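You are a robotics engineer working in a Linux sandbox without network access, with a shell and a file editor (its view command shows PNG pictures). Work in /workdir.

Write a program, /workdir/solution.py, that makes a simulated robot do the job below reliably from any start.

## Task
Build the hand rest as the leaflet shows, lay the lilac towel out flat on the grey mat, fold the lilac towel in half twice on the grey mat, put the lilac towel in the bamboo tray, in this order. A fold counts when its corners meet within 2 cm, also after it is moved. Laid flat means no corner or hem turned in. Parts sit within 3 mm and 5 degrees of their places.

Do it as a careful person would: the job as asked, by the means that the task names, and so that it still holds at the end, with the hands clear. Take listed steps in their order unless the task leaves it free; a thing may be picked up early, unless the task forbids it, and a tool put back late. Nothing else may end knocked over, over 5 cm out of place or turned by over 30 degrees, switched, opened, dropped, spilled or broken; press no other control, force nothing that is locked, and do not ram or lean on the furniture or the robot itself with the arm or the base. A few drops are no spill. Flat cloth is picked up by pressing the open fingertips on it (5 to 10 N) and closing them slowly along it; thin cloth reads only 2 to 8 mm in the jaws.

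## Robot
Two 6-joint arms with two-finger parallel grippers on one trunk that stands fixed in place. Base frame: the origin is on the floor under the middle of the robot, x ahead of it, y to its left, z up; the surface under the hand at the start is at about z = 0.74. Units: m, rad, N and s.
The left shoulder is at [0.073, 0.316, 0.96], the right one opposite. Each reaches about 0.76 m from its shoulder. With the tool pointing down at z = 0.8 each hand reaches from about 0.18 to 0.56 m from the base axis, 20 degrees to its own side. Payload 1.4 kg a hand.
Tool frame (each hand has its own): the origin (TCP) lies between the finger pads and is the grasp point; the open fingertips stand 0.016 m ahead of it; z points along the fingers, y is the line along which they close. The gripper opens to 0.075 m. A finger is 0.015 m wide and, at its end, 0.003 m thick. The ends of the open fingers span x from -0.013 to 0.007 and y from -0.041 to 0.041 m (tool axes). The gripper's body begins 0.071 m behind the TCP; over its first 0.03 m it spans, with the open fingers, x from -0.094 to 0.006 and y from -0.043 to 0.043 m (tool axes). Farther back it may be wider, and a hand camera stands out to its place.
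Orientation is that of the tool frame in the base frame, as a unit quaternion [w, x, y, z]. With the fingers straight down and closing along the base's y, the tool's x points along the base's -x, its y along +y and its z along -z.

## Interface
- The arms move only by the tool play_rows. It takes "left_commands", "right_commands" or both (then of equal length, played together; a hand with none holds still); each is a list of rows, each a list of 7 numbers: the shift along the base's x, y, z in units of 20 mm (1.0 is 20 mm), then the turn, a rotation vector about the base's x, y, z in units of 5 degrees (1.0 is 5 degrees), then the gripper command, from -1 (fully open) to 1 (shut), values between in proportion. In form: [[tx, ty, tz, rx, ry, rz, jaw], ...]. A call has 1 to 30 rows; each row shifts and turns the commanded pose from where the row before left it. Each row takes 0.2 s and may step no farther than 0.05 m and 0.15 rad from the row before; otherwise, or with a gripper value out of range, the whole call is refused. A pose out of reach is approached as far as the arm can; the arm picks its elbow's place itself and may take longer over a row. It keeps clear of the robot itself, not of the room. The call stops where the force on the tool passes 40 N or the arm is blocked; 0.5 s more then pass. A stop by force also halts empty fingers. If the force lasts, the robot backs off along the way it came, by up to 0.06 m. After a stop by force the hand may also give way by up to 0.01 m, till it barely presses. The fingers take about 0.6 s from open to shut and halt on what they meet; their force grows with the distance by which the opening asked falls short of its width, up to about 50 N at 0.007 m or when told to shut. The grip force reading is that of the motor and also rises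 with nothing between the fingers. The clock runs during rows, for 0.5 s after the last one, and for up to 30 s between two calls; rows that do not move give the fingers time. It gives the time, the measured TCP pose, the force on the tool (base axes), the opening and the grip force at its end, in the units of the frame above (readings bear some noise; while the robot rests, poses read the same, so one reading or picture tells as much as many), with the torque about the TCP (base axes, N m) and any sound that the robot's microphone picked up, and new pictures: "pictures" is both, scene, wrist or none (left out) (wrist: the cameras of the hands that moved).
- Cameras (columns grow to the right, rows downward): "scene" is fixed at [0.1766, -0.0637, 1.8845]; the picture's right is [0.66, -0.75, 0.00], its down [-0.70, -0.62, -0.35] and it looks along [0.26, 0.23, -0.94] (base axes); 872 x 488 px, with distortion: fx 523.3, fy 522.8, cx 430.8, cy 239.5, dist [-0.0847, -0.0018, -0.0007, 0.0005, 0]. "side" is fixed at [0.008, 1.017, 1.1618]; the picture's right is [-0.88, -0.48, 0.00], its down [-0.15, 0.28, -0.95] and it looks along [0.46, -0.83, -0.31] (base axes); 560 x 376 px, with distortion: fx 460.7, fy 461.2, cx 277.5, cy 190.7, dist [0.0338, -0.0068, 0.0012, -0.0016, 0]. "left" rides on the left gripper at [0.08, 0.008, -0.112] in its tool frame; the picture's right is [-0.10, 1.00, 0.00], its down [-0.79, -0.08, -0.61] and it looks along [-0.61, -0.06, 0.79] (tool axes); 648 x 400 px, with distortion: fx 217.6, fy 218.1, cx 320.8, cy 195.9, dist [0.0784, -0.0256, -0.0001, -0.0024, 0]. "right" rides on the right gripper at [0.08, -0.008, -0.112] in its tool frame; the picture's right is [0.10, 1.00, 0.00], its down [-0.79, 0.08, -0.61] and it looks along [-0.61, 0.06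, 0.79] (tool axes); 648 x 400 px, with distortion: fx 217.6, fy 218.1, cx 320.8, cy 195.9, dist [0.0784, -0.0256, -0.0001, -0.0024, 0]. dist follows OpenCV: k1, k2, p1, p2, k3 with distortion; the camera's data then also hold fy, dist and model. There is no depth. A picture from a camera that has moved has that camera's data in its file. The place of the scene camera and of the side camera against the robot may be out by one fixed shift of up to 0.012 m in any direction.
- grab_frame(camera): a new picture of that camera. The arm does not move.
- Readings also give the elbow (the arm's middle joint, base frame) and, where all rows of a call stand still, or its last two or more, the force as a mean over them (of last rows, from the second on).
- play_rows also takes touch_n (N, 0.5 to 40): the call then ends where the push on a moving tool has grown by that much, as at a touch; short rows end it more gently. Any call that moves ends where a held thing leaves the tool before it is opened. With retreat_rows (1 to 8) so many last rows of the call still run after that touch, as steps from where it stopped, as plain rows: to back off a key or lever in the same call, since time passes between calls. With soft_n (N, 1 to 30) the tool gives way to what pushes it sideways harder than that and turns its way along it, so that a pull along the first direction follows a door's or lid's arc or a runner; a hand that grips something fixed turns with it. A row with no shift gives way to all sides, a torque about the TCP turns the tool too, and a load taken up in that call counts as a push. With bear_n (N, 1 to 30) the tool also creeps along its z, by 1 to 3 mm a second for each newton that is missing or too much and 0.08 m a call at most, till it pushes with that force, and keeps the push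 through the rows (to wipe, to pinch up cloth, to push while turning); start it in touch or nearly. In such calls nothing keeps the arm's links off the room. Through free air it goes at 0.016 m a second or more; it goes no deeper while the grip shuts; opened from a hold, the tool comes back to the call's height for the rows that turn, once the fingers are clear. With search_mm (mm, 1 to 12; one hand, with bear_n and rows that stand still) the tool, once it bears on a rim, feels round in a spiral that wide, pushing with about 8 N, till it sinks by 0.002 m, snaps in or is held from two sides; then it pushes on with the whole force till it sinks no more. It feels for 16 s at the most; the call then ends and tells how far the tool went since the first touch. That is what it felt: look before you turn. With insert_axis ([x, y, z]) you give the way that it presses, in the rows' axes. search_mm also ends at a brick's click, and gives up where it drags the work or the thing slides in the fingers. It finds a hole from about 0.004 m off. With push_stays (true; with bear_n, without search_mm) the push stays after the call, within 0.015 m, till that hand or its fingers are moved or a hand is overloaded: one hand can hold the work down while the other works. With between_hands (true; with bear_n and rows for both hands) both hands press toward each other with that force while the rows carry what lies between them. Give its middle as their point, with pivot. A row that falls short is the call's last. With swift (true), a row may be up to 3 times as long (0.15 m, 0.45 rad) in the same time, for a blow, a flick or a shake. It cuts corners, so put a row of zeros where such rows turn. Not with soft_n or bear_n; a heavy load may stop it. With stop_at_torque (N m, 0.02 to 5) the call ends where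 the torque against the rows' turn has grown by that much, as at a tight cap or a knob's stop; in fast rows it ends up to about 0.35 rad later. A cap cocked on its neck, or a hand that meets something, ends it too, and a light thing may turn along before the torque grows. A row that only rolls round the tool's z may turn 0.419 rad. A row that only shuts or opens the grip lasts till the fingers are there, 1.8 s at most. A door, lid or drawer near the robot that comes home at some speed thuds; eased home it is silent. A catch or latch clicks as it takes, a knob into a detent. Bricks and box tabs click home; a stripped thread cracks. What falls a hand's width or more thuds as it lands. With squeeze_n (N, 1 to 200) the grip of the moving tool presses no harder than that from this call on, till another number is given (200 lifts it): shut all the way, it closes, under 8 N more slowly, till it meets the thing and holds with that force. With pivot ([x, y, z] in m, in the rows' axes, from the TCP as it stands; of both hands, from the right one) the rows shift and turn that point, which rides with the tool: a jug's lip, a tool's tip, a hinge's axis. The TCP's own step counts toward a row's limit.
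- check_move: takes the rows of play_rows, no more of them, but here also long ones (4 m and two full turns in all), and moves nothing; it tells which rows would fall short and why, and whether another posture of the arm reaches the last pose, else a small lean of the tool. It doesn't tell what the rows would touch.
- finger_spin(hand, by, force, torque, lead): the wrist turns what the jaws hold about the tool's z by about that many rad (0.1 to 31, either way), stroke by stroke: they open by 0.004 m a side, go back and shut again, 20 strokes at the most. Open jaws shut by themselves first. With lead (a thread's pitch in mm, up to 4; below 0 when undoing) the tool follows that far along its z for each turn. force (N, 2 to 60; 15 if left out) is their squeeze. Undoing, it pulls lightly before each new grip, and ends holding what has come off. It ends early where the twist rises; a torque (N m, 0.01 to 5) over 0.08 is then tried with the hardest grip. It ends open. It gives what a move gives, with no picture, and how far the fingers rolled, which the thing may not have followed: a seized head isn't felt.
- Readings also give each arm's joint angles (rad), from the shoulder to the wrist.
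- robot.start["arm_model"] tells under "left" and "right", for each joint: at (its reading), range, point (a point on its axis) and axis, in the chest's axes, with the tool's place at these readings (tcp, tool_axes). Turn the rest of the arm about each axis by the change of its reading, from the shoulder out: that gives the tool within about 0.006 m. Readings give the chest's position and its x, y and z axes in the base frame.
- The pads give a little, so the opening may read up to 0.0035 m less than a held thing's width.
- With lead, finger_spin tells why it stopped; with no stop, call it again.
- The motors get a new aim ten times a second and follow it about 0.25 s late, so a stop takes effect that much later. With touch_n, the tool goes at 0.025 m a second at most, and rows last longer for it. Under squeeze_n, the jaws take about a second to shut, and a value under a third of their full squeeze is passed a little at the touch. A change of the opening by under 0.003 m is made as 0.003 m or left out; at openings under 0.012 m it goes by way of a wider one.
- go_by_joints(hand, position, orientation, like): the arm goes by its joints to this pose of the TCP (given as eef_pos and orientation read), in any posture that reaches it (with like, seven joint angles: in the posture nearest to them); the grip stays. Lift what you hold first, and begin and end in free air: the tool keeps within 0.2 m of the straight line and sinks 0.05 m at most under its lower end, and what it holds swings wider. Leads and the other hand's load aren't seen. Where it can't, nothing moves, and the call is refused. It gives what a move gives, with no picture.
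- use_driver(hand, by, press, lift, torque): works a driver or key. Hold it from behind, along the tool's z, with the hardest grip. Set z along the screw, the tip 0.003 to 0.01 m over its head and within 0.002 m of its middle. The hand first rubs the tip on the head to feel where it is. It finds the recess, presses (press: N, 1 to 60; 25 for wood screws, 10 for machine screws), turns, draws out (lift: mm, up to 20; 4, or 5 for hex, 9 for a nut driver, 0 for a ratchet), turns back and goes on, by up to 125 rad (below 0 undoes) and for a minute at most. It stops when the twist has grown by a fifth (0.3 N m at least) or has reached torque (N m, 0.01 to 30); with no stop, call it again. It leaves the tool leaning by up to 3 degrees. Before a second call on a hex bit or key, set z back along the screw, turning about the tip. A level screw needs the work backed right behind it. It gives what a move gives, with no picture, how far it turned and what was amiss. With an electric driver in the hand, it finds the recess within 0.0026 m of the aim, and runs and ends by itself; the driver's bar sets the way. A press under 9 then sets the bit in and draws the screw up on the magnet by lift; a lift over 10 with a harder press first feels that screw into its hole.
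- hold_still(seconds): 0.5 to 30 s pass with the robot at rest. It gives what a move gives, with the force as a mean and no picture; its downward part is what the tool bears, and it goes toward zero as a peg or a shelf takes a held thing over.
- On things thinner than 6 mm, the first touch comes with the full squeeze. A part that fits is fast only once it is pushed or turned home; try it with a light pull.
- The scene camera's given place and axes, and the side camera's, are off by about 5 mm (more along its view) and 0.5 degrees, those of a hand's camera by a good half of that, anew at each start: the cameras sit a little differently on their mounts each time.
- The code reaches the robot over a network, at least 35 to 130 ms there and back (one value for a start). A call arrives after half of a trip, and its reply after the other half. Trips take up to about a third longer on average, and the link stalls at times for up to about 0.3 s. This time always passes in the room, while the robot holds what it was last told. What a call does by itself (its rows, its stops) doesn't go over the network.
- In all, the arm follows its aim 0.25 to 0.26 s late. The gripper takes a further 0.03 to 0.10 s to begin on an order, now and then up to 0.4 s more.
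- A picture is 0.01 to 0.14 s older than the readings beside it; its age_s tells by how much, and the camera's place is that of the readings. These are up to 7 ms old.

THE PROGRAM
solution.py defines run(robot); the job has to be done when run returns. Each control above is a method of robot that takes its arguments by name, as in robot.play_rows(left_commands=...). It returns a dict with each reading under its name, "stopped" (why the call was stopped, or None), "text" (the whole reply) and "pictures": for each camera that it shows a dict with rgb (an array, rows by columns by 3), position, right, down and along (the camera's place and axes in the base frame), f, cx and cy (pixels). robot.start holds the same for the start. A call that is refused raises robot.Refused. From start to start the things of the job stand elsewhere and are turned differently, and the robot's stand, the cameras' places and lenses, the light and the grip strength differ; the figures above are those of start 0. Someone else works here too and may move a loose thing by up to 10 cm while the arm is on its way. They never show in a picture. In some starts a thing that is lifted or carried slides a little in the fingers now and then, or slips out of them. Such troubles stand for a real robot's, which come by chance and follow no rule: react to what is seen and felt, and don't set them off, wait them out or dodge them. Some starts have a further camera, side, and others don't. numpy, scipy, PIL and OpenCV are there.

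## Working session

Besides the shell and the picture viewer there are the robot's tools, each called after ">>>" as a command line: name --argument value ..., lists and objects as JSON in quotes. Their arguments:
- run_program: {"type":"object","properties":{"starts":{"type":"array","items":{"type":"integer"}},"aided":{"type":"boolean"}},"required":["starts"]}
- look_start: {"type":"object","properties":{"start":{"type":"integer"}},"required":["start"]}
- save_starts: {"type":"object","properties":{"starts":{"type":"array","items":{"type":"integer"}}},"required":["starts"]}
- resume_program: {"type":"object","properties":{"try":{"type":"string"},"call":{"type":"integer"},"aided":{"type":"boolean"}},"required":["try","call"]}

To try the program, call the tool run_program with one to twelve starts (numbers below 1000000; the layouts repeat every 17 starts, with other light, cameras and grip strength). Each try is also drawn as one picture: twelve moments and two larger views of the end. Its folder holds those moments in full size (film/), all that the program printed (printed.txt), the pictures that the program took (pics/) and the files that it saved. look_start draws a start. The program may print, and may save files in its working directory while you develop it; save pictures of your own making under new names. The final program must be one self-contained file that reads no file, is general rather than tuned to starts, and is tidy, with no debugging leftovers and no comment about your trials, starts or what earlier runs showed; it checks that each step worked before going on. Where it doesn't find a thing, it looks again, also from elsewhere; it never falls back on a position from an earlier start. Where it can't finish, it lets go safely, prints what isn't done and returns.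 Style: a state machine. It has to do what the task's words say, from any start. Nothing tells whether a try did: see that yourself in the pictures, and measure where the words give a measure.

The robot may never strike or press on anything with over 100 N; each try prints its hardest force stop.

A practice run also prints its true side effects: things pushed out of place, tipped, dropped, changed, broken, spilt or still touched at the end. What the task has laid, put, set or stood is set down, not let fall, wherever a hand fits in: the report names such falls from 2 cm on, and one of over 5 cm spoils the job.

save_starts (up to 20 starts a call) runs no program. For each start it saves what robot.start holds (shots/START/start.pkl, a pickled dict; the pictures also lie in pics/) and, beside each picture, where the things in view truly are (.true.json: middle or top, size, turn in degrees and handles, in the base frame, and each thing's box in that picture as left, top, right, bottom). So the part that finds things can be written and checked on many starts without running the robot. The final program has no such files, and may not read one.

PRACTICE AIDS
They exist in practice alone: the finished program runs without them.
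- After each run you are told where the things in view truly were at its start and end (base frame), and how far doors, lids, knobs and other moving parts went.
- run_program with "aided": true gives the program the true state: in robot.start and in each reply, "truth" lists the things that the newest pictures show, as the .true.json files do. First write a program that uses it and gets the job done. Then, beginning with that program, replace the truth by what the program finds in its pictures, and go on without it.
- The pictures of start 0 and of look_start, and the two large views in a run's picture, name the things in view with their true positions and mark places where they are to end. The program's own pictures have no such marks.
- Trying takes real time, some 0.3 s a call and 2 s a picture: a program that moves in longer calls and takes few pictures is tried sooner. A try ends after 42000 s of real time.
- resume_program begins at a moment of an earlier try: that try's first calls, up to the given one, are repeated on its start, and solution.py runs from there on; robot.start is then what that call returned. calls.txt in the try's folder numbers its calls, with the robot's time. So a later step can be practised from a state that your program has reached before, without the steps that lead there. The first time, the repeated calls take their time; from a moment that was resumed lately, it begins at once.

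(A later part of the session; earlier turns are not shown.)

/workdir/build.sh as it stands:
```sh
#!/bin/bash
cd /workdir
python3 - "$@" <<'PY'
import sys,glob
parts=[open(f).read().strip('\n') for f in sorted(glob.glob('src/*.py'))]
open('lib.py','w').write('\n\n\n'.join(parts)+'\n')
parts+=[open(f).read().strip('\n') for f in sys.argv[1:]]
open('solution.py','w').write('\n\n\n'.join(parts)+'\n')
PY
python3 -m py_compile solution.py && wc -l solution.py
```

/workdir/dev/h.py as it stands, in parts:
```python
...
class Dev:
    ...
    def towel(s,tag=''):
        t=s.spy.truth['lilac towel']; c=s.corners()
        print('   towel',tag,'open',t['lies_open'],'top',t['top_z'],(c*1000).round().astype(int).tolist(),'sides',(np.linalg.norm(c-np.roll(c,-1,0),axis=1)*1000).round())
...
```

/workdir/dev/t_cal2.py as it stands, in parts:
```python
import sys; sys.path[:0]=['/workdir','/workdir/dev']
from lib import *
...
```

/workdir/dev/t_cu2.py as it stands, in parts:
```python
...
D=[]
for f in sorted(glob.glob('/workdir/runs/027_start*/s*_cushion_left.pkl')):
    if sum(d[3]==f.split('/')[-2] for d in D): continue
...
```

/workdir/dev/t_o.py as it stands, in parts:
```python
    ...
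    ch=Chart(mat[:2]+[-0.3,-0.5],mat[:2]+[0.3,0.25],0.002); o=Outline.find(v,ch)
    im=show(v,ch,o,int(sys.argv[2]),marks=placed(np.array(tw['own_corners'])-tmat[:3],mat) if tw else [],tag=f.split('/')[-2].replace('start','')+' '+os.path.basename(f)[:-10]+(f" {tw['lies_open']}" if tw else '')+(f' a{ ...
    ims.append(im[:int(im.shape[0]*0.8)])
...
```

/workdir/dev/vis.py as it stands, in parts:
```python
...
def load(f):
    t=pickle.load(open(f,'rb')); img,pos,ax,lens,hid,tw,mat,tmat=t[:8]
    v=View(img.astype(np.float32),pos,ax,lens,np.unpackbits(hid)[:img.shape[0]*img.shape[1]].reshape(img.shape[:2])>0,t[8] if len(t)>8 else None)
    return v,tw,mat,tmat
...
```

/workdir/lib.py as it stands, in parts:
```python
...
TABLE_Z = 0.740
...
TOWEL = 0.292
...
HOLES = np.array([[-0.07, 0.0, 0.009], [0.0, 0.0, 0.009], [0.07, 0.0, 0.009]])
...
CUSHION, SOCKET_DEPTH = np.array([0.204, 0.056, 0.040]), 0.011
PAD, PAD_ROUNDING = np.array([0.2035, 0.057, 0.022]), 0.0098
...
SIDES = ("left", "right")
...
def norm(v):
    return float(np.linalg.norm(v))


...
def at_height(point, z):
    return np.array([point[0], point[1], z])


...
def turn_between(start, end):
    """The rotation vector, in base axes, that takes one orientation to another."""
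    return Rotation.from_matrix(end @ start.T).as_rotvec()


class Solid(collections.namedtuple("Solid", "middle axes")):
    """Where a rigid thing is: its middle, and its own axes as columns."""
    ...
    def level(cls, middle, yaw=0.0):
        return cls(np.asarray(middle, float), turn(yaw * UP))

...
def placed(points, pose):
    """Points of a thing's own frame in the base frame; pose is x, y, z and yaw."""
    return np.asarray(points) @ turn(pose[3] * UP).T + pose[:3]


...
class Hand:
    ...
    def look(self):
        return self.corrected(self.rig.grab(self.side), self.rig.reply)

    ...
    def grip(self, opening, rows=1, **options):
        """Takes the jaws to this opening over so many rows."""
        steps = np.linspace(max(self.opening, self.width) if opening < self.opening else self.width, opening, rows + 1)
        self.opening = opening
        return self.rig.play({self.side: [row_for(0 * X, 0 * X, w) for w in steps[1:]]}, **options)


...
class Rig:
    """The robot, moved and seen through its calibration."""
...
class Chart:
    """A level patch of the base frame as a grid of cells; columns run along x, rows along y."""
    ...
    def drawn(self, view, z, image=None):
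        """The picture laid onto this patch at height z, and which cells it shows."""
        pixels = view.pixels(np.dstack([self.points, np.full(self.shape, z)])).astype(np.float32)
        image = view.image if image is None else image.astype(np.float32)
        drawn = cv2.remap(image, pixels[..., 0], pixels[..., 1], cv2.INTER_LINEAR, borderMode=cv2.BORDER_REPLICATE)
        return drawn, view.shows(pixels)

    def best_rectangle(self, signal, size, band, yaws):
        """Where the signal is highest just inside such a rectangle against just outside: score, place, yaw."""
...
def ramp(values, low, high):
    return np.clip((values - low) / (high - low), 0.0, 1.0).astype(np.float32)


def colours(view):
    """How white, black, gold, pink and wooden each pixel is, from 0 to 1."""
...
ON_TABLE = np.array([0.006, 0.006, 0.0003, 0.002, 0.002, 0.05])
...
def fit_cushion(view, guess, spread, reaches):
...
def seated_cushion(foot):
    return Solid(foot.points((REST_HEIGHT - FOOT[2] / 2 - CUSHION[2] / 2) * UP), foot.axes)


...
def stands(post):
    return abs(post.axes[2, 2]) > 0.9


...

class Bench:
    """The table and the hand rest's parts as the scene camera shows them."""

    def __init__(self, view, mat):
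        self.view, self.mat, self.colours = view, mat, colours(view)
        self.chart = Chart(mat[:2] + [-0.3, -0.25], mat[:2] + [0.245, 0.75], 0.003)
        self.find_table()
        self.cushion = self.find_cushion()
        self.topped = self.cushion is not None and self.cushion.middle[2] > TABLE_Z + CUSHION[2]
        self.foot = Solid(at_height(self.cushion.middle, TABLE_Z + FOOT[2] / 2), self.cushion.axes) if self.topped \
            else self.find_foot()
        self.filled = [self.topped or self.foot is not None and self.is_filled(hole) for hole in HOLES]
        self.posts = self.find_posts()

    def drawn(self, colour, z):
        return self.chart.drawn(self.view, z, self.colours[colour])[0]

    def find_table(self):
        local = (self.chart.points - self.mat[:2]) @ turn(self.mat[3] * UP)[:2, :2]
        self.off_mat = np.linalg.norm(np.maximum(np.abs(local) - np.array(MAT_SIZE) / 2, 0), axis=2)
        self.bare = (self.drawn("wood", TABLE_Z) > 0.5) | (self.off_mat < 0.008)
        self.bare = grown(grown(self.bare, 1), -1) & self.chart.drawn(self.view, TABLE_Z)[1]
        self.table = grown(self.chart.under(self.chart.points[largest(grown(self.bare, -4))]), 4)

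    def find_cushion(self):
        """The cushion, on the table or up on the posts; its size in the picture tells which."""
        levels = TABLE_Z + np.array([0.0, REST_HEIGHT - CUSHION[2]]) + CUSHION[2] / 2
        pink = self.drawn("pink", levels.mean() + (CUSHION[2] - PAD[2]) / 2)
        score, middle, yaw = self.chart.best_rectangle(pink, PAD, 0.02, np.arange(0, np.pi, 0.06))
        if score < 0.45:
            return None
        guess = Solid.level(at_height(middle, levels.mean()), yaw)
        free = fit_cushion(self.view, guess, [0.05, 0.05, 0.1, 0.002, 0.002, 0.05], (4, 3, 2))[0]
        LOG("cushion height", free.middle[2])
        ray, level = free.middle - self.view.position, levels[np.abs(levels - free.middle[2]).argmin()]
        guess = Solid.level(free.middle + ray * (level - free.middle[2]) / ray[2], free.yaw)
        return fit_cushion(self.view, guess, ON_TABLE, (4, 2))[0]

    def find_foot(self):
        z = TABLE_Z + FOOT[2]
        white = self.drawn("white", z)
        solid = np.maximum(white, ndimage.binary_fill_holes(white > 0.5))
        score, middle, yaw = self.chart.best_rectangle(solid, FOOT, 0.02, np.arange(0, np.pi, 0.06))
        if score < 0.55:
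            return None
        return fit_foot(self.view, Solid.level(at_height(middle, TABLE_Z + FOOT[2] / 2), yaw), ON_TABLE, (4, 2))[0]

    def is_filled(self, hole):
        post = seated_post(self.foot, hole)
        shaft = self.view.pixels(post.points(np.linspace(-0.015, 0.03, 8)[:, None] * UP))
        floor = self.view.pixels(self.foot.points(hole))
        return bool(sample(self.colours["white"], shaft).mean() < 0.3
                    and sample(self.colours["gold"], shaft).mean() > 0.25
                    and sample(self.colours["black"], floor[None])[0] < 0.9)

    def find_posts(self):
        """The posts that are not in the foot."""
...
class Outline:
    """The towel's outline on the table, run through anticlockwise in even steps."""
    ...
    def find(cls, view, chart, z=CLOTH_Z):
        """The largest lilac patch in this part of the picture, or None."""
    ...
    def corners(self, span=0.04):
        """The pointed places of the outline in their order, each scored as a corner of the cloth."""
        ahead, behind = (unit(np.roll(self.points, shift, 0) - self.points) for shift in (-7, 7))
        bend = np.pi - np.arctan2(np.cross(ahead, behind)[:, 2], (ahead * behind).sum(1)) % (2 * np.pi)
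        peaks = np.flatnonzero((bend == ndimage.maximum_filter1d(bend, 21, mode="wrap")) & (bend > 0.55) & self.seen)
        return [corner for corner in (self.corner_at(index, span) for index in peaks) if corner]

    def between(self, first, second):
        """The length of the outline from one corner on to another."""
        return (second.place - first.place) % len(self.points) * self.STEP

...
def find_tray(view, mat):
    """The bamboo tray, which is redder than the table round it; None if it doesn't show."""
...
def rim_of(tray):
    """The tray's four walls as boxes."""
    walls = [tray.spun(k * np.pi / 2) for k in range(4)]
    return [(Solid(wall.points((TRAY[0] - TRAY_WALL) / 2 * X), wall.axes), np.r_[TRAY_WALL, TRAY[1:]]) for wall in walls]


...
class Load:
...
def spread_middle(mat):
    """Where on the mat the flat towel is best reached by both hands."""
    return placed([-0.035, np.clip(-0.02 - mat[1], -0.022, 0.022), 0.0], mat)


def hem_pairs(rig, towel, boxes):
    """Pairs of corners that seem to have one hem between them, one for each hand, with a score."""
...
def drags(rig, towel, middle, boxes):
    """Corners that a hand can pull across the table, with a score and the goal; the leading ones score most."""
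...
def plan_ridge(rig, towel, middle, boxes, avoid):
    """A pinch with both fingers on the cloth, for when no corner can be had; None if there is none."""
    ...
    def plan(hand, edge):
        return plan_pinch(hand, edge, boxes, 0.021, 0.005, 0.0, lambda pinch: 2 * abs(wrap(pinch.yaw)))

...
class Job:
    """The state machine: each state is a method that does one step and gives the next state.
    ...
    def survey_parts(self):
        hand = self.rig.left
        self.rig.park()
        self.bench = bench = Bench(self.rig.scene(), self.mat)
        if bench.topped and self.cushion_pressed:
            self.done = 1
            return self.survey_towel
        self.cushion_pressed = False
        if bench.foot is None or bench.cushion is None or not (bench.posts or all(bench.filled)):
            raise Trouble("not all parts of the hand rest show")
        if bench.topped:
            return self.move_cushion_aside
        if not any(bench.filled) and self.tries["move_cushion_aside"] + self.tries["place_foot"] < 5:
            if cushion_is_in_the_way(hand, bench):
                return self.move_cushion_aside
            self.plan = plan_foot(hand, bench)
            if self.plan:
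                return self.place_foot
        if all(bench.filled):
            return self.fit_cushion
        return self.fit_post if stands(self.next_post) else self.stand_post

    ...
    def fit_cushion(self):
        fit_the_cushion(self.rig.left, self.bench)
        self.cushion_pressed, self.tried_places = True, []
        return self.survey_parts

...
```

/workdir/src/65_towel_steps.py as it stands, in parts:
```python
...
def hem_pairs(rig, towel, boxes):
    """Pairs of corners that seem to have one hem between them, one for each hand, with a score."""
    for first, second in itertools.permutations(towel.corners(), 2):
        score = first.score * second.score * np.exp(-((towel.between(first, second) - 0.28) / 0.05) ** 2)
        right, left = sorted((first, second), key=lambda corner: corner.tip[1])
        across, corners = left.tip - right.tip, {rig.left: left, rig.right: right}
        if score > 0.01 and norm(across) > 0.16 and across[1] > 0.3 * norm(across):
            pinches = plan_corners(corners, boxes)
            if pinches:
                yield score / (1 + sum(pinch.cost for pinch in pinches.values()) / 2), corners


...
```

```bash
cd /workdir && python3 - <<'E'
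s=open('/workdir/src/45_parts_sight.py').read()
a=s.index('class Bench:'); b=s.index('    def drawn(self, colour, z):')
s=s[:a]+'''class Bench:
    """The table and the hand rest's parts as the scene camera shows them.

    Once the foot has all of its posts, the cushion may be up on them and hide them: the rest is then topped."""

    def __init__(self, view, mat, before=None):
        self.view, self.mat, self.colours = view, mat, colours(view)
        self.chart = Chart(mat[:2] + [-0.3, -0.25], mat[:2] + [0.245, 0.75], 0.003)
        self.find_table()
        seat = seated_cushion(before.foot).middle if before and all(before.filled) else None
        self.cushion = None if seat is None else self.find_cushion(seat[2])
        self.topped = self.cushion is not None and norm(self.cushion.middle - seat) < 0.025
        if self.topped:
            self.foot, self.filled, self.posts = before.foot, before.filled, []
        else:
            self.cushion, self.foot = self.find_cushion(TABLE_Z + CUSHION[2] / 2), self.find_foot()
            self.filled = [self.foot is not None and self.is_filled(hole) for hole in HOLES]
            self.posts = self.find_posts()

'''+s[b:]
a=s.index('    def find_cushion(self):'); b=s.index('    def find_foot(self):')
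s=s[:a]+'''    def find_cushion(self, z):
        pink = self.drawn("pink", z + (CUSHION[2] - PAD[2]) / 2)
        score, middle, yaw = self.chart.best_rectangle(pink, PAD, 0.02, np.arange(0, np.pi, 0.06))
        if score < 0.45:
            return None
        return fit_cushion(self.view, Solid.level(at_height(middle, z), yaw), ON_TABLE, (4, 2))[0]

'''+s[b:]
open('/workdir/src/45_parts_sight.py','w').write(s)
s=open('/workdir/src/90_job.py').read()
s=s.replace("Bench(self.rig.scene(), self.mat)","Bench(self.rig.scene(), self.mat, self.bench)")
open('/workdir/src/90_job.py','w').write(s)
E
mkdir -p my/state; cat > dev/j.py <<'E'
import os, pickle, time, glob, copy, traceback, builtins
np.set_printoptions(precision=3, suppress=True, linewidth=200)
def print(*a,**k):
    with open('log.txt','a') as f: builtins.print(*a,file=f,**k)
START=int(os.getcwd().split('start')[-1].split('_')[0]) if 'start' in os.getcwd() else -1
class Spy:
    def __init__(s,robot): s.r=robot; s.start=robot.start; s.Refused=robot.Refused; s.n=0; s.truth={}; s.t=0; s.note(robot.start); s.last=None
    def note(s,rep):
        tr=rep.get('truth') or []
        for t in tr:
            if t['name']!='gold post': s.truth[t['name']]=t
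        s.truth['posts']=[t for t in tr if t['name']=='gold post']
        s.t=rep.get('time',s.t)
    def __getattr__(s,k):
        def f(**kw):
            rep=getattr(s.r,k)(**kw); s.n+=1; s.note(rep)
            open('texts.txt','a').write(f"--- {s.n} {k} { {a:(len(b) if a.endswith('commands') else b) for a,b in kw.items()} }\n{rep.get('text','')[:1500]}\n")
            if 'out of reach' in rep.get('text',''): print('   !!',s.n,[l[:170] for l in rep['text'].split('\n') if 'out of reach' in l])
            if rep.get('stopped') and 'touch_n' not in kw: print('   !stop',s.n,rep['stopped'][:150])
            return rep
        return f
def fmt(x):
    if isinstance(x,Plan): return f'plan(from {fmt(x.thing)} to {fmt(x.goal)} lift {x.lift} cost {x.grip.cost:.2f} w {x.grip.width})'
    if isinstance(x,Solid): return f"<{' '.join('%.1f'%v for v in x.middle*1000)} | {' '.join('%.1f'%v for v in np.degrees(turn_between(np.eye(3),x.axes)))}>"
    if isinstance(x,np.ndarray): return '('+' '.join('%.0f'%v for v in x.ravel()*1000)+')'
    return f'{x:.3g}' if isinstance(x,float) else str(x)
class DevJob(Job):
    STOP=None
    def __init__(s,robot):
        s.spy=Spy(robot); Job.__init__(s,s.spy); rig=s.rig; s.k=0; s.t0=time.time(); s.tmat=None
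        rig.note=s.note; rig.log=s.log; globals()['LOG']=s.log; s.first=None; s.tag='x'
        scene=rig.scene
        def sc():
            v=scene(); s.keep(s.tag,'scene',v); return v
        rig.scene=sc
        if 'grey mat' in s.spy.truth: s.tmat=np.r_[s.spy.truth['grey mat']['top'],0]
        t=robot.start['time']
        if t>1:
            fs=glob.glob(f'/workdir/my/state/{START}_*.pkl'); q=np.r_[robot.start['left_joint angles'],robot.start['right_joint angles']]
            f=min(fs,key=lambda f:abs(float(f.split('_')[-1][:-4])-t)); S=pickle.load(open(f,'rb')); print('resumed',f,t)
            s.first=S.pop('state'); s.spy.n=S.pop('n'); rig.scene_change,rig.greys,c=S.pop('rig'); s.__dict__.update(S); s.uncalibrated=[]
            for a in SIDES: rig.hands[a].errors,rig.hands[a].mount,rig.hands[a].opening=c[a]
    def log(s,*a): print(f'[{s.spy.n}]',*map(fmt,a))
    def mine(s,p): return placed(np.array(p)-s.tmat[:3],s.mat)
    def keep(s,tag,c,v):
        s.k+=1; n=f's{s.k:03d}_{tag}_{c}'; cv2.imwrite(n+'.png',v.image[:,:,::-1].astype(np.uint8))
        pickle.dump((v.image.astype(np.uint8),v.position,v.axes,v.lens,np.packbits(v.hidden),s.spy.truth.get('lilac towel'),s.mat,s.tmat,v.grey,dict(s.spy.truth)),open(n+'.pkl','wb'))
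    def note(s,tag,*more):
        hs=[h for h in s.rig.hands.values() if h.opening==0 or h in more]
        if s.tmat is not None:
            for h in hs: s.keep(tag,h.side,h.look())
        print(f'[{s.spy.n}]',tag,f's{s.k}',*[f"{h.side[0]} p={fmt(h.fingertips)} w={h.width*1000:.1f}" for h in hs]); s.truth(False)
    def truth(s,parts=True):
        T=s.spy.truth
        if s.tmat is None or s.mat is None: return
        if s.done and 'lilac towel' in T:
            t=T['lilac towel']; c=s.mine(t['own_corners'])
            print('     T open',t['lies_open'],*map(fmt,c),'gaps',[int(1000*norm((a-b)[:2])) for i,a in enumerate(c[:3]) for b in c[i+1:]] if s.folds or s.tag=='first_fold' else '')
        else:
            m=lambda t:fmt(s.mine(t['centre']))
            print('     T',*[f"{n[-7:]}{m(T[n])}y{T[n]['yaw']:.0f}t{T[n]['tilt']}" for n in ('hand rest foot','wrist cushion') if n in T],*[f"{m(t)}t{t['tilt']}" for t in T['posts']])
    def step(s,state):
        if s.first: state=getattr(s,s.first); s.first=None
        s.tag=name=state.__name__
        if name.startswith('survey'):
            b=copy.copy(s.bench)
            if b: b.view=b.colours=b.chart=b.off_mat=b.bare=b.table=None
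            rig=s.rig; S=dict(state=name,n=s.spy.n,rig=(rig.scene_change,rig.greys,{a:(h.errors,h.mount,h.opening) for a,h in rig.hands.items()}),bench=b,
                   **{k:getattr(s,k) for k in 'mat tmat tray folds done cushion_pressed'.split()})
            pickle.dump(S,open(f'/workdir/my/state/{START}_{s.spy.t:.1f}.pkl','wb'))
        print(f'== {name} call {s.spy.n} t={s.spy.t} real={time.time()-s.t0:.0f}')
        try: nxt=state()
        except (Trouble,s.spy.Refused):
            s.note('trouble'); raise
        except Exception:
            print(traceback.format_exc()); raise
        if name.startswith('survey'): print(f'   s{s.k}',f'area {s.towel.area/TOWEL**2:.2f}' if s.towel else (s.bench.filled,[int(stands(p)) for p in s.bench.posts])); s.truth()
        if nxt and s.STOP and s.STOP(nxt.__name__): return None
        return nxt
def run(robot):
    DevJob(robot).run()
def variant():
    n=0
    while True:
        try: os.mkdir(f'/workdir/my/var/{n}'); return n
        except FileExistsError: n+=1
E
./build.sh dev/j.py; grep -n "least_tilt\|\.route(\|\.shift(\|\.force" src/*.py | grep -v "^src/6\|^src/30"; python3 -m pyflakes solution.py 2>&1 | head; cat > /tmp/z4.py <<'E'
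import sys; sys.path.insert(0,'/workdir/dev')
from vis import *
import lib,time; lib.LOG=lambda *a:None
class R: start={}
for d in sorted(glob.glob('/workdir/runs/027_start*')):
    f=sorted(glob.glob(d+'/s*_scene.pkl'))[-1]; v,tw,mat,tmat=load(f); rig=Rig(R); t0=time.time()
    o=Outline.find(v, Chart(mat[:2] + [-0.32, -0.65], mat[:2] + [0.42, 0.35], 0.002)); boxes=rim_of(find_tray(v,mat)); m=spread_middle(mat)
    P=[(round(s,3)) for s,c in hem_pairs(rig,o,boxes)]; D=sorted(drags(rig,o,m,boxes),key=lambda x:-x[0]); r=plan_ridge(rig,o,m,boxes,[])
    c=placed(np.array(tw['own_corners'])-tmat[:3],mat)
    print(d[-7:],P,[(round(s,2),round(k.score,2),h.side[0],(k.tip[:2]*1000).round().tolist(),int(1000*np.linalg.norm((c-k.tip)[:,:2],axis=1).min()),(g[:2]*1000).round().tolist()) for s,h,k,g in D[:2]],r.point.round(2),round(time.time()-t0,1))
E
python3 /tmp/z4.py | sed 's/np.float64//g'
```

```text
2290 solution.py
src/40_calib.py:166:        if tilt + hand.least_tilt(tips, axes) < 0.8:
src/40_calib.py:167:            rig.follow({hand.side: hand.swing(*hand.route([tips], [axes])[0])})
python3.13: No module named pyflakes
_start0 [(0.044), (0.06), (0.071), (0.218)] [((0.66), (0.87), 'r', [221.0, -160.0], 2, [372.0, 267.0]), ((0.63), (0.87), 'l', [221.0, -160.0], 2, [372.0, 267.0])] [ 0.35 -0.13  0.77] 0.7
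_start1 [(0.091)] [((0.56), (0.74), 'r', [299.0, -213.0], 3, [480.0, 207.0]), ((0.28), (0.74), 'l', [299.0, -213.0], 3, [481.0, 222.0])] [ 0.44 -0.2   0.77] 0.6
start10 [] [((0.44), (0.71), 'r', [220.0, -385.0], 3, [385.0, 170.0]), ((0.11), (0.12), 'r', [392.0, -294.0], 12, [440.0, 164.0])] [ 0.35 -0.33  0.77] 0.8
start11 [] [((0.52), (0.72), 'r', [266.0, -300.0], 3, [409.0, 170.0]), ((0.26), (0.28), 'r', [453.0, -256.0], 29, [456.0, 166.0])] [ 0.42 -0.27  0.77] 0.8
start13 [] [((0.47), (0.67), 'r', [282.0, -353.0], 2, [417.0, 167.0]), ((0.28), (0.3), 'r', [461.0, -285.0], 27, [451.0, 167.0])] [ 0.45 -0.32  0.77] 0.9
start14 [] [((0.7), (0.81), 'r', [316.0, -246.0], 3, [419.0, 170.0]), ((0.16), (0.17), 'r', [452.0, -248.0], 47, [419.0, 170.0])] [ 0.44 -0.26  0.77] 1.5
start16 [(0.033), (0.017), (0.134)] [((0.46), (0.65), 'r', [249.0, -109.0], 3, [417.0, 249.0]), ((0.45), (0.48), 'r', [429.0, -48.0], 40, [435.0, 232.0])] [ 0.4  -0.07  0.77] 0.7
_start2 [] [((0.63), (0.78), 'r', [331.0, -275.0], 2, [490.0, 161.0]), ((0.38), (0.41), 'r', [508.0, -266.0], 37, [528.0, 156.0])] [ 0.47 -0.28  0.77] 1.5
_start4 [] [((0.32), (0.67), 'r', [190.0, -343.0], 2, [339.0, 169.0]), ((0.14), (0.16), 'r', [392.0, -284.0], 16, [408.0, 162.0])] [ 0.34 -0.3   0.77] 0.6
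_start6 [(0.156), (0.09)] [((0.59), (0.72), 'r', [281.0, -166.0], 2, [445.0, 216.0]), ((0.54), (0.72), 'l', [281.0, -166.0], 2, [445.0, 216.0])] [ 0.4  -0.18  0.77] 0.6
_start7 [] [((0.59), (0.68), 'r', [323.0, -269.0], 6, [427.0, 170.0]), ((0.11), (0.13), 'r', [450.0, -312.0], 66, [493.0, 161.0])] [ 0.46 -0.29  0.77] 0.7
_start9 [] [((0.25), (0.59), 'r', [187.0, -359.0], 5, [369.0, 170.0]), ((0.15), (0.16), 'r', [382.0, -287.0], 16, [427.0, 162.0])] [ 0.36 -0.31  0.77] 0.7
```

```bash
cd /workdir && python3 - <<'E'
s=open('/workdir/src/65_towel_steps.py').read()
s=s.replace('''    for first, second in itertools.permutations(towel.corners(), 2):
        score = first.score * second.score * np.exp(-((towel.between(first, second) - 0.28) / 0.05) ** 2)
''','''    for first, second in itertools.permutations(towel.corners(), 2):
        score = first.score * second.score * np.exp(-((towel.between(first, second) - 0.28) / 0.05) ** 2)
        score *= ramp(np.array(towel.area / TOWEL ** 2), 0.45, 0.7)
''')
open('/workdir/src/65_towel_steps.py','w').write(s)
E
./build.sh dev/j.py; python3 /tmp/z4.py | cut -c1-40
```

```text
2291 solution.py
_start0 [] [(np.float64(0.66), np.float6
_start1 [] [(np.float64(0.56), np.float6
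start10 [] [(np.float64(0.44), np.float6
start11 [] [(np.float64(0.52), np.float6
start13 [] [(np.float64(0.47), np.float6
start14 [] [(np.float64(0.7), np.float64
start16 [] [(np.float64(0.46), np.float6
_start2 [] [(np.float64(0.63), np.float6
_start4 [] [(np.float64(0.32), np.float6
_start6 [] [(np.float64(0.59), np.float6
_start7 [] [(np.float64(0.59), np.float6
_start9 [] [(np.float64(0.25), np.float6
```

>>> run_program --starts '[0,1,2,3,4,6,7,9,10,13,15,16]' --aided true

```text
start 0: the program crashed; ended at 98 s after 63 calls; force stops 0; side effects: none; picture: runs/033_start0/film.png
truly, at the start (base frame, m): hand rest foot middle [0.501, 0.342, 0.75], turned -159.0 degrees; wrist cushion middle [0.499, 0.481, 0.76], turned -3.0 degrees; gold post middle [0.276, 0.423, 0.772], turned 84.0 degrees; gold post middle [0.305, 0.332, 0.772], turned -16.0 degrees; gold post middle [0.288, 0.472, 0.772], turned -135.0 degrees; lilac towel middle [0.339, -0.218, 0.76], its own corners [[0.403, -0.126, 0.743], [0.368, -0.259, 0.743], [0.385, -0.331, 0.743], [0.221, -0.157, 0.749]], 36% lying open; grey mat top [0.412, 0.1, 0.741], turned -90.0 degrees; tray top [0.577, -0.23, 0.745], turned -90.0 degrees; bamboo tray middle [0.577, -0.23, 0.752], turned -90.0 degrees
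truly, at the end (base frame, m): hand rest foot middle [0.378, 0.604, 0.749], turned -159.0 degrees; wrist cushion middle [0.499, 0.481, 0.76], turned -3.0 degrees; gold post middle [0.276, 0.423, 0.772], turned 84.0 degrees; gold post middle [0.305, 0.332, 0.772], turned -16.0 degrees; gold post middle [0.288, 0.472, 0.772], turned -135.0 degrees; lilac towel middle [0.339, -0.218, 0.76], its own corners [[0.403, -0.126, 0.743], [0.368, -0.259, 0.743], [0.385, -0.331, 0.743], [0.221, -0.157, 0.749]], 36% lying open; grey mat top [0.412, 0.1, 0.741], turned -90.0 degrees; tray top [0.577, -0.23, 0.745], turned -90.0 degrees; leaflet middle [0.764, 0.412, 0.873], turned -90.0 degrees
Traceback (most recent call last):
  File "solution.py", line 2286, in run
    DevJob(robot).run()
    ~~~~~~~~~~~~~~~~~^^
  File "solution.py", line 2029, in run
    state = self.step(state)
  File "solution.py", line 2275, in step
    pickle.dump(S,open(f'/workdir/my/state/{START}_{s.spy.t:.1f}.pkl','wb'))
    ~~~~~~~~~~~^^^^^^^^^^^^^^^^^^^^^^^^^^^^^^^^^^^^^^^^^^^^^^^^^^^^^^^^^^^^^
_pickle.PicklingError: Can't pickle <class '<run_path>.Bench'>: import of module '<run_path>' failed

start 1: the program crashed; ended at 93 s after 62 calls; force stops 0; side effects: none; picture: runs/033_start1/film.png
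truly, at the start (base frame, m): hand rest foot middle [0.505, 0.261, 0.75], turned -171.0 degrees; wrist cushion middle [0.525, 0.435, 0.76], turned 7.0 degrees; gold post middle [0.376, 0.37, 0.772], turned -170.0 degrees; gold post middle [0.597, 0.348, 0.772], turned 2.0 degrees; gold post middle [0.32, 0.334, 0.772], turned 140.0 degrees; lilac towel middle [0.421, -0.288, 0.761], its own corners [[0.495, -0.207, 0.743], [0.45, -0.32, 0.742], [0.476, -0.394, 0.754], [0.302, -0.215, 0.749]], 32% lying open; grey mat top [0.512, 0.05, 0.741], turned -90.0 degrees; tray top [0.677, -0.28, 0.745], turned -90.0 degrees
truly, at the end (base frame, m): hand rest foot middle [0.428, 0.555, 0.749], turned -141.0 degrees; wrist cushion middle [0.525, 0.435, 0.76], turned 7.0 degrees; gold post middle [0.376, 0.37, 0.772], turned -170.0 degrees; gold post middle [0.597, 0.348, 0.772], turned 2.0 degrees; gold post middle [0.32, 0.334, 0.772], turned 140.0 degrees; lilac towel middle [0.421, -0.288, 0.761], its own corners [[0.495, -0.207, 0.743], [0.45, -0.32, 0.742], [0.476, -0.394, 0.754], [0.302, -0.215, 0.749]], 32% lying open; grey mat top [0.512, 0.05, 0.741], turned -90.0 degrees; tray top [0.677, -0.28, 0.745], turned -90.0 degrees; leaflet middle [0.808, 0.352, 0.873], turned -83.0 degrees
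Traceback (most recent call last):
  File "solution.py", line 2286, in run
    DevJob(robot).run()
    ~~~~~~~~~~~~~~~~~^^
  File "solution.py", line 2029, in run
    state = self.step(state)
  File "solution.py", line 2275, in step
    pickle.dump(S,open(f'/workdir/my/state/{START}_{s.spy.t:.1f}.pkl','wb'))
    ~~~~~~~~~~~^^^^^^^^^^^^^^^^^^^^^^^^^^^^^^^^^^^^^^^^^^^^^^^^^^^^^^^^^^^^^
_pickle.PicklingError: Can't pickle <class '<run_path>.Bench'>: import of module '<run_path>' failed

start 2: the program crashed; ended at 87 s after 59 calls; force stops 0; side effects: none; picture: runs/033_start2/film.png
truly, at the start (base frame, m): hand rest foot middle [0.381, 0.238, 0.749], turned 84.0 degrees; wrist cushion middle [0.63, 0.198, 0.76], turned 3.0 degrees; gold post middle [0.485, 0.31, 0.772], turned -2.0 degrees; gold post middle [0.636, 0.278, 0.772], turned -178.0 degrees; gold post middle [0.346, 0.414, 0.772], turned -141.0 degrees; lilac towel middle [0.43, -0.365, 0.759], its own corners [[0.523, -0.297, 0.743], [0.468, -0.412, 0.743], [0.462, -0.482, 0.745], [0.324, -0.272, 0.749]], 36% lying open; grey mat top [0.512, -0.05, 0.741], turned -90.0 degrees; tray top [0.677, -0.38, 0.745], turned -90.0 degrees
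truly, at the end (base frame, m): hand rest foot middle [0.398, 0.347, 0.749], turned 54.0 degrees; wrist cushion middle [0.63, 0.198, 0.76], turned 3.0 degrees; gold post middle [0.485, 0.31, 0.772], turned -2.0 degrees; gold post middle [0.636, 0.278, 0.772], turned -178.0 degrees; gold post middle [0.346, 0.414, 0.772], turned -141.0 degrees; lilac towel middle [0.43, -0.365, 0.759], its own corners [[0.523, -0.297, 0.743], [0.468, -0.412, 0.743], [0.462, -0.482, 0.745], [0.324, -0.272, 0.749]], 36% lying open; grey mat top [0.512, -0.05, 0.741], turned -90.0 degrees; tray top [0.677, -0.38, 0.745], turned -90.0 degrees
Traceback (most recent call last):
  File "solution.py", line 2286, in run
    DevJob(robot).run()
    ~~~~~~~~~~~~~~~~~^^
  File "solution.py", line 2029, in run
    state = self.step(state)
  File "solution.py", line 2275, in step
    pickle.dump(S,open(f'/workdir/my/state/{START}_{s.spy.t:.1f}.pkl','wb'))
    ~~~~~~~~~~~^^^^^^^^^^^^^^^^^^^^^^^^^^^^^^^^^^^^^^^^^^^^^^^^^^^^^^^^^^^^^
_pickle.PicklingError: Can't pickle <class '<run_path>.Bench'>: import of module '<run_path>' failed

start 3: the program crashed; ended at 98 s after 62 calls; force stops 0; side effects: none; picture: runs/033_start3/film.png
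truly, at the start (base frame, m): hand rest foot middle [0.641, 0.435, 0.749], turned 78.0 degrees; wrist cushion middle [0.494, 0.513, 0.76], turned 64.0 degrees; gold post middle [0.383, 0.397, 0.772], turned -6.0 degrees; gold post middle [0.342, 0.414, 0.772], turned 12.0 degrees; gold post middle [0.388, 0.564, 0.772], turned -144.0 degrees; lilac towel middle [0.442, -0.239, 0.759], its own corners [[0.511, -0.144, 0.743], [0.48, -0.274, 0.743], [0.515, -0.323, 0.746], [0.297, -0.2, 0.75]], 35% lying open; grey mat top [0.512, 0.1, 0.741], turned -90.0 degrees; tray top [0.677, -0.23, 0.745], turned -90.0 degrees
truly, at the end (base frame, m): hand rest foot middle [0.641, 0.435, 0.749], turned 78.0 degrees; wrist cushion middle [0.473, 0.257, 0.761], turned 34.0 degrees; gold post middle [0.383, 0.397, 0.772], turned -6.0 degrees; gold post middle [0.342, 0.414, 0.772], turned 12.0 degrees; gold post middle [0.388, 0.564, 0.772], turned -144.0 degrees; lilac towel middle [0.442, -0.239, 0.759], its own corners [[0.511, -0.144, 0.743], [0.48, -0.274, 0.743], [0.515, -0.323, 0.746], [0.297, -0.2, 0.75]], 35% lying open; grey mat top [0.512, 0.1, 0.741], turned -90.0 degrees; tray top [0.677, -0.23, 0.745], turned -90.0 degrees; leaflet middle [0.867, 0.375, 0.873], turned -98.0 degrees
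Traceback (most recent call last):
  File "solution.py", line 2286, in run
    DevJob(robot).run()
    ~~~~~~~~~~~~~~~~~^^
  File "solution.py", line 2029, in run
    state = self.step(state)
  File "solution.py", line 2275, in step
    pickle.dump(S,open(f'/workdir/my/state/{START}_{s.spy.t:.1f}.pkl','wb'))
    ~~~~~~~~~~~^^^^^^^^^^^^^^^^^^^^^^^^^^^^^^^^^^^^^^^^^^^^^^^^^^^^^^^^^^^^^
_pickle.PicklingError: Can't pickle <class '<run_path>.Bench'>: import of module '<run_path>' failed

start 4: the program crashed; ended at 92 s after 64 calls; force stops 0; side effects: none; picture: runs/033_start4/film.png
truly, at the start (base frame, m): hand rest foot middle [0.438, 0.254, 0.749], turned 3.0 degrees; wrist cushion middle [0.497, 0.426, 0.76], turned 62.0 degrees; gold post middle [0.285, 0.263, 0.772], turned -144.0 degrees; gold post middle [0.32, 0.411, 0.772], turned -6.0 degrees; gold post middle [0.262, 0.48, 0.772], turned 33.0 degrees; lilac towel middle [0.353, -0.375, 0.76], its own corners [[0.427, -0.286, 0.743], [0.387, -0.411, 0.743], [0.424, -0.462, 0.746], [0.212, -0.331, 0.751]], 34% lying open; grey mat top [0.412, 0.0, 0.741], turned -90.0 degrees; tray top [0.577, -0.33, 0.745], turned -90.0 degrees; leaflet middle [0.74, 0.274, 0.873], turned -83.0 degrees
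truly, at the end (base frame, m): hand rest foot middle [0.41, 0.54, 0.749], turned 33.0 degrees; wrist cushion middle [0.497, 0.426, 0.76], turned 62.0 degrees; gold post middle [0.285, 0.263, 0.772], turned -144.0 degrees; gold post middle [0.32, 0.411, 0.772], turned -6.0 degrees; gold post middle [0.262, 0.48, 0.772], turned 33.0 degrees; lilac towel middle [0.353, -0.375, 0.76], its own corners [[0.427, -0.286, 0.743], [0.387, -0.411, 0.743], [0.424, -0.462, 0.746], [0.212, -0.331, 0.751]], 34% lying open; grey mat top [0.412, 0.0, 0.741], turned -90.0 degrees; tray top [0.577, -0.33, 0.745], turned -90.0 degrees; leaflet middle [0.74, 0.274, 0.873], turned -83.0 degrees
Traceback (most recent call last):
  File "solution.py", line 2286, in run
    DevJob(robot).run()
    ~~~~~~~~~~~~~~~~~^^
  File "solution.py", line 2029, in run
    state = self.step(state)
  File "solution.py", line 2275, in step
    pickle.dump(S,open(f'/workdir/my/state/{START}_{s.spy.t:.1f}.pkl','wb'))
    ~~~~~~~~~~~^^^^^^^^^^^^^^^^^^^^^^^^^^^^^^^^^^^^^^^^^^^^^^^^^^^^^^^^^^^^^
_pickle.PicklingError: Can't pickle <class '<run_path>.Bench'>: import of module '<run_path>' failed

start 6: the program crashed; ended at 99 s after 63 calls; force stops 0; side effects: none; picture: runs/033_start6/film.png
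truly, at the start (base frame, m): hand rest foot middle [0.553, 0.252, 0.75], turned 123.0 degrees; wrist cushion middle [0.565, 0.485, 0.76], turned 18.0 degrees; gold post middle [0.395, 0.343, 0.772], turned 165.0 degrees; gold post middle [0.336, 0.367, 0.772], turned -79.0 degrees; gold post middle [0.376, 0.445, 0.772], turned 54.0 degrees; lilac towel middle [0.381, -0.246, 0.76], its own corners [[0.458, -0.172, 0.744], [0.412, -0.275, 0.742], [0.43, -0.348, 0.749], [0.272, -0.162, 0.749]], 32% lying open; grey mat top [0.462, 0.05, 0.741], turned -90.0 degrees; tray top [0.627, -0.28, 0.745], turned -90.0 degrees
truly, at the end (base frame, m): hand rest foot middle [0.376, 0.555, 0.749], turned -147.0 degrees; wrist cushion middle [0.565, 0.485, 0.76], turned 18.0 degrees; gold post middle [0.395, 0.343, 0.772], turned 165.0 degrees; gold post middle [0.336, 0.367, 0.772], turned -79.0 degrees; gold post middle [0.376, 0.445, 0.772], turned 54.0 degrees; lilac towel middle [0.381, -0.246, 0.76], its own corners [[0.458, -0.172, 0.744], [0.412, -0.275, 0.742], [0.43, -0.348, 0.749], [0.272, -0.162, 0.749]], 32% lying open; grey mat top [0.462, 0.05, 0.741], turned -90.0 degrees; tray top [0.627, -0.28, 0.745], turned -90.0 degrees
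Traceback (most recent call last):
  File "solution.py", line 2286, in run
    DevJob(robot).run()
    ~~~~~~~~~~~~~~~~~^^
  File "solution.py", line 2029, in run
    state = self.step(state)
  File "solution.py", line 2275, in step
    pickle.dump(S,open(f'/workdir/my/state/{START}_{s.spy.t:.1f}.pkl','wb'))
    ~~~~~~~~~~~^^^^^^^^^^^^^^^^^^^^^^^^^^^^^^^^^^^^^^^^^^^^^^^^^^^^^^^^^^^^^
_pickle.PicklingError: Can't pickle <class '<run_path>.Bench'>: import of module '<run_path>' failed

start 7: the program crashed; ended at 101 s after 65 calls; force stops 0; side effects: none; picture: runs/033_start7/film.png
truly, at the start (base frame, m): hand rest foot middle [0.443, 0.247, 0.749], turned -165.0 degrees; wrist cushion middle [0.509, 0.427, 0.76], turned 13.0 degrees; gold post middle [0.282, 0.334, 0.772], turned 173.0 degrees; gold post middle [0.312, 0.422, 0.772], turned 31.0 degrees; gold post middle [0.301, 0.253, 0.772], turned -93.0 degrees; lilac towel middle [0.416, -0.357, 0.761], its own corners [[0.507, -0.294, 0.743], [0.453, -0.402, 0.743], [0.451, -0.466, 0.748], [0.314, -0.263, 0.75]], 32% lying open; grey mat top [0.462, 0.0, 0.741], turned -90.0 degrees; tray top [0.627, -0.33, 0.745], turned -90.0 degrees
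truly, at the end (base frame, m): hand rest foot middle [0.447, 0.319, 0.749], turned 180.0 degrees; wrist cushion middle [0.509, 0.427, 0.76], turned 13.0 degrees; gold post middle [0.282, 0.334, 0.772], turned 173.0 degrees; gold post middle [0.312, 0.422, 0.772], turned 31.0 degrees; gold post middle [0.301, 0.253, 0.772], turned -93.0 degrees; lilac towel middle [0.416, -0.357, 0.761], its own corners [[0.507, -0.294, 0.743], [0.453, -0.402, 0.743], [0.451, -0.466, 0.748], [0.314, -0.263, 0.75]], 32% lying open; grey mat top [0.462, 0.0, 0.741], turned -90.0 degrees; tray top [0.627, -0.33, 0.745], turned -90.0 degrees; leaflet middle [0.82, 0.201, 0.873], turned -86.0 degrees
Traceback (most recent call last):
  File "solution.py", line 2286, in run
    DevJob(robot).run()
    ~~~~~~~~~~~~~~~~~^^
  File "solution.py", line 2029, in run
    state = self.step(state)
  File "solution.py", line 2275, in step
    pickle.dump(S,open(f'/workdir/my/state/{START}_{s.spy.t:.1f}.pkl','wb'))
    ~~~~~~~~~~~^^^^^^^^^^^^^^^^^^^^^^^^^^^^^^^^^^^^^^^^^^^^^^^^^^^^^^^^^^^^^
_pickle.PicklingError: Can't pickle <class '<run_path>.Bench'>: import of module '<run_path>' failed

start 9: the program crashed; ended at 89 s after 63 calls; force stops 0; side effects: none; picture: runs/033_start9/film.png
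truly, at the start (base frame, m): hand rest foot middle [0.358, 0.209, 0.75], turned -142.0 degrees; wrist cushion middle [0.518, 0.466, 0.76], turned -54.0 degrees; gold post middle [0.486, 0.254, 0.772], turned 67.0 degrees; gold post middle [0.331, 0.426, 0.772], turned -113.0 degrees; gold post middle [0.549, 0.217, 0.772], turned 18.0 degrees; lilac towel middle [0.331, -0.374, 0.76], its own corners [[0.396, -0.282, 0.743], [0.375, -0.415, 0.742], [0.401, -0.467, 0.744], [0.184, -0.339, 0.748]], 37% lying open; grey mat top [0.412, 0.0, 0.741], turned -90.0 degrees; tray top [0.577, -0.33, 0.745], turned -90.0 degrees
truly, at the end (base frame, m): hand rest foot middle [0.363, 0.352, 0.749], turned -172.0 degrees; wrist cushion middle [0.518, 0.466, 0.76], turned -54.0 degrees; gold post middle [0.486, 0.254, 0.772], turned 67.0 degrees; gold post middle [0.331, 0.426, 0.772], turned -113.0 degrees; gold post middle [0.549, 0.217, 0.772], turned 18.0 degrees; lilac towel middle [0.331, -0.374, 0.76], its own corners [[0.396, -0.282, 0.743], [0.375, -0.415, 0.742], [0.401, -0.467, 0.744], [0.184, -0.339, 0.748]], 37% lying open; grey mat top [0.412, 0.0, 0.741], turned -90.0 degrees; tray top [0.577, -0.33, 0.745], turned -90.0 degrees; leaflet middle [0.759, 0.191, 0.873], turned -83.0 degrees
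Traceback (most recent call last):
  File "solution.py", line 2286, in run
    DevJob(robot).run()
    ~~~~~~~~~~~~~~~~~^^
  File "solution.py", line 2029, in run
    state = self.step(state)
  File "solution.py", line 2275, in step
    pickle.dump(S,open(f'/workdir/my/state/{START}_{s.spy.t:.1f}.pkl','wb'))
    ~~~~~~~~~~~^^^^^^^^^^^^^^^^^^^^^^^^^^^^^^^^^^^^^^^^^^^^^^^^^^^^^^^^^^^^^
_pickle.PicklingError: Can't pickle <class '<run_path>.Bench'>: import of module '<run_path>' failed

start 10: the program crashed; ended at 90 s after 62 calls; force stops 0; side effects: none; picture: runs/033_start10/film.png
truly, at the start (base frame, m): hand rest foot middle [0.406, 0.179, 0.75], turned -71.0 degrees; wrist cushion middle [0.452, 0.402, 0.76], turned 105.0 degrees; gold post middle [0.28, 0.196, 0.772], turned -83.0 degrees; gold post middle [0.315, 0.314, 0.772], turned 177.0 degrees; gold post middle [0.269, 0.285, 0.772], turned -50.0 degrees; lilac towel middle [0.335, -0.423, 0.76], its own corners [[0.387, -0.315, 0.743], [0.398, -0.442, 0.743], [0.424, -0.491, 0.746], [0.201, -0.398, 0.749]], 32% lying open; grey mat top [0.412, -0.05, 0.741], turned -90.0 degrees; tray top [0.577, -0.38, 0.745], turned -90.0 degrees
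truly, at the end (base frame, m): hand rest foot middle [0.469, 0.238, 0.749], turned 4.0 degrees; wrist cushion middle [0.452, 0.402, 0.76], turned 105.0 degrees; gold post middle [0.28, 0.196, 0.772], turned -83.0 degrees; gold post middle [0.315, 0.314, 0.772], turned 177.0 degrees; gold post middle [0.269, 0.285, 0.772], turned -50.0 degrees; lilac towel middle [0.335, -0.423, 0.76], its own corners [[0.387, -0.315, 0.743], [0.398, -0.442, 0.743], [0.424, -0.491, 0.746], [0.201, -0.398, 0.749]], 32% lying open; grey mat top [0.412, -0.05, 0.741], turned -90.0 degrees; tray top [0.577, -0.38, 0.745], turned -90.0 degrees; leaflet middle [0.774, 0.113, 0.873], turned -89.0 degrees
Traceback (most recent call last):
  File "solution.py", line 2286, in run
    DevJob(robot).run()
    ~~~~~~~~~~~~~~~~~^^
  File "solution.py", line 2029, in run
    state = self.step(state)
  File "solution.py", line 2275, in step
    pickle.dump(S,open(f'/workdir/my/state/{START}_{s.spy.t:.1f}.pkl','wb'))
    ~~~~~~~~~~~^^^^^^^^^^^^^^^^^^^^^^^^^^^^^^^^^^^^^^^^^^^^^^^^^^^^^^^^^^^^^
_pickle.PicklingError: Can't pickle <class '<run_path>.Bench'>: import of module '<run_path>' failed

start 13: the program crashed; ended at 96 s after 63 calls; force stops 0; side effects: none; picture: runs/033_start13/film.png
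truly, at the start (base frame, m): hand rest foot middle [0.543, 0.184, 0.75], turned 22.0 degrees; wrist cushion middle [0.484, 0.371, 0.76], turned 153.0 degrees; gold post middle [0.354, 0.191, 0.772], turned 122.0 degrees; gold post middle [0.307, 0.284, 0.772], turned 37.0 degrees; gold post middle [0.328, 0.425, 0.772], turned 48.0 degrees; lilac towel middle [0.406, -0.406, 0.76], its own corners [[0.474, -0.311, 0.743], [0.444, -0.439, 0.743], [0.47, -0.498, 0.749], [0.274, -0.355, 0.75]], 33% lying open; grey mat top [0.462, -0.05, 0.741], turned -90.0 degrees; tray top [0.627, -0.38, 0.745], turned -90.0 degrees
truly, at the end (base frame, m): hand rest foot middle [0.451, 0.288, 0.749], turned -24.0 degrees; wrist cushion middle [0.484, 0.371, 0.76], turned 153.0 degrees; gold post middle [0.354, 0.191, 0.772], turned 122.0 degrees; gold post middle [0.307, 0.284, 0.772], turned 37.0 degrees; gold post middle [0.328, 0.425, 0.772], turned 48.0 degrees; lilac towel middle [0.406, -0.406, 0.76], its own corners [[0.474, -0.311, 0.743], [0.444, -0.439, 0.743], [0.47, -0.498, 0.749], [0.274, -0.355, 0.75]], 33% lying open; grey mat top [0.462, -0.05, 0.741], turned -90.0 degrees; tray top [0.627, -0.38, 0.745], turned -90.0 degrees; leaflet middle [0.807, 0.189, 0.873], turned -79.0 degrees
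Traceback (most recent call last):
  File "solution.py", line 2286, in run
    DevJob(robot).run()
    ~~~~~~~~~~~~~~~~~^^
  File "solution.py", line 2029, in run
    state = self.step(state)
  File "solution.py", line 2275, in step
    pickle.dump(S,open(f'/workdir/my/state/{START}_{s.spy.t:.1f}.pkl','wb'))
    ~~~~~~~~~~~^^^^^^^^^^^^^^^^^^^^^^^^^^^^^^^^^^^^^^^^^^^^^^^^^^^^^^^^^^^^^
_pickle.PicklingError: Can't pickle <class '<run_path>.Bench'>: import of module '<run_path>' failed

start 15: the program crashed; ended at 100 s after 63 calls; force stops 0; side effects: none; picture: runs/033_start15/film.png
truly, at the start (base frame, m): hand rest foot middle [0.577, 0.367, 0.75], turned 45.0 degrees; wrist cushion middle [0.411, 0.507, 0.76], turned 1.0 degrees; gold post middle [0.421, 0.426, 0.772], turned -106.0 degrees; gold post middle [0.339, 0.568, 0.772], turned 125.0 degrees; gold post middle [0.347, 0.389, 0.772], turned -55.0 degrees; lilac towel middle [0.451, -0.23, 0.761], its own corners [[0.549, -0.17, 0.743], [0.489, -0.274, 0.743], [0.484, -0.34, 0.75], [0.357, -0.132, 0.75]], 30% lying open; grey mat top [0.512, 0.15, 0.741], turned -90.0 degrees; tray top [0.677, -0.18, 0.745], turned -90.0 degrees
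truly, at the end (base frame, m): hand rest foot middle [0.577, 0.367, 0.75], turned 45.0 degrees; wrist cushion middle [0.441, 0.225, 0.761], turned -14.0 degrees; gold post middle [0.421, 0.426, 0.772], turned -106.0 degrees; gold post middle [0.339, 0.568, 0.772], turned 125.0 degrees; gold post middle [0.347, 0.389, 0.772], turned -55.0 degrees; lilac towel middle [0.451, -0.23, 0.761], its own corners [[0.549, -0.17, 0.743], [0.489, -0.274, 0.743], [0.484, -0.34, 0.75], [0.357, -0.132, 0.75]], 30% lying open; grey mat top [0.512, 0.15, 0.741], turned -90.0 degrees; tray top [0.677, -0.18, 0.745], turned -90.0 degrees
Traceback (most recent call last):
  File "solution.py", line 2286, in run
    DevJob(robot).run()
    ~~~~~~~~~~~~~~~~~^^
  File "solution.py", line 2029, in run
    state = self.step(state)
  File "solution.py", line 2275, in step
    pickle.dump(S,open(f'/workdir/my/state/{START}_{s.spy.t:.1f}.pkl','wb'))
    ~~~~~~~~~~~^^^^^^^^^^^^^^^^^^^^^^^^^^^^^^^^^^^^^^^^^^^^^^^^^^^^^^^^^^^^^
_pickle.PicklingError: Can't pickle <class '<run_path>.Bench'>: import of module '<run_path>' failed

start 16: the program crashed; ended at 92 s after 59 calls; force stops 0; side effects: none; picture: runs/033_start16/film.png
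truly, at the start (base frame, m): hand rest foot middle [0.55, 0.405, 0.749], turned -6.0 degrees; wrist cushion middle [0.522, 0.624, 0.76], turned -84.0 degrees; gold post middle [0.317, 0.486, 0.772], turned 125.0 degrees; gold post middle [0.415, 0.543, 0.772], turned -125.0 degrees; gold post middle [0.361, 0.43, 0.772], turned -21.0 degrees; lilac towel middle [0.385, -0.184, 0.76], its own corners [[0.463, -0.1, 0.743], [0.417, -0.221, 0.742], [0.448, -0.274, 0.746], [0.255, -0.127, 0.749]], 34% lying open; grey mat top [0.462, 0.15, 0.741], turned -90.0 degrees; tray top [0.627, -0.18, 0.745], turned -90.0 degrees
truly, at the end (base frame, m): hand rest foot middle [0.335, 0.635, 0.749], turned 54.0 degrees; wrist cushion middle [0.522, 0.624, 0.76], turned -84.0 degrees; gold post middle [0.317, 0.486, 0.772], turned 125.0 degrees; gold post middle [0.415, 0.543, 0.772], turned -125.0 degrees; gold post middle [0.361, 0.43, 0.772], turned -21.0 degrees; lilac towel middle [0.385, -0.184, 0.76], its own corners [[0.463, -0.1, 0.743], [0.417, -0.221, 0.742], [0.448, -0.274, 0.746], [0.255, -0.127, 0.749]], 34% lying open; grey mat top [0.462, 0.15, 0.741], turned -90.0 degrees; tray top [0.627, -0.18, 0.745], turned -90.0 degrees
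Traceback (most recent call last):
  File "solution.py", line 2286, in run
    DevJob(robot).run()
    ~~~~~~~~~~~~~~~~~^^
  File "solution.py", line 2029, in run
    state = self.step(state)
  File "solution.py", line 2275, in step
    pickle.dump(S,open(f'/workdir/my/state/{START}_{s.spy.t:.1f}.pkl','wb'))
    ~~~~~~~~~~~^^^^^^^^^^^^^^^^^^^^^^^^^^^^^^^^^^^^^^^^^^^^^^^^^^^^^^^^^^^^^
_pickle.PicklingError: Can't pickle <class '<run_path>.Bench'>: import of module '<run_path>' failed
```

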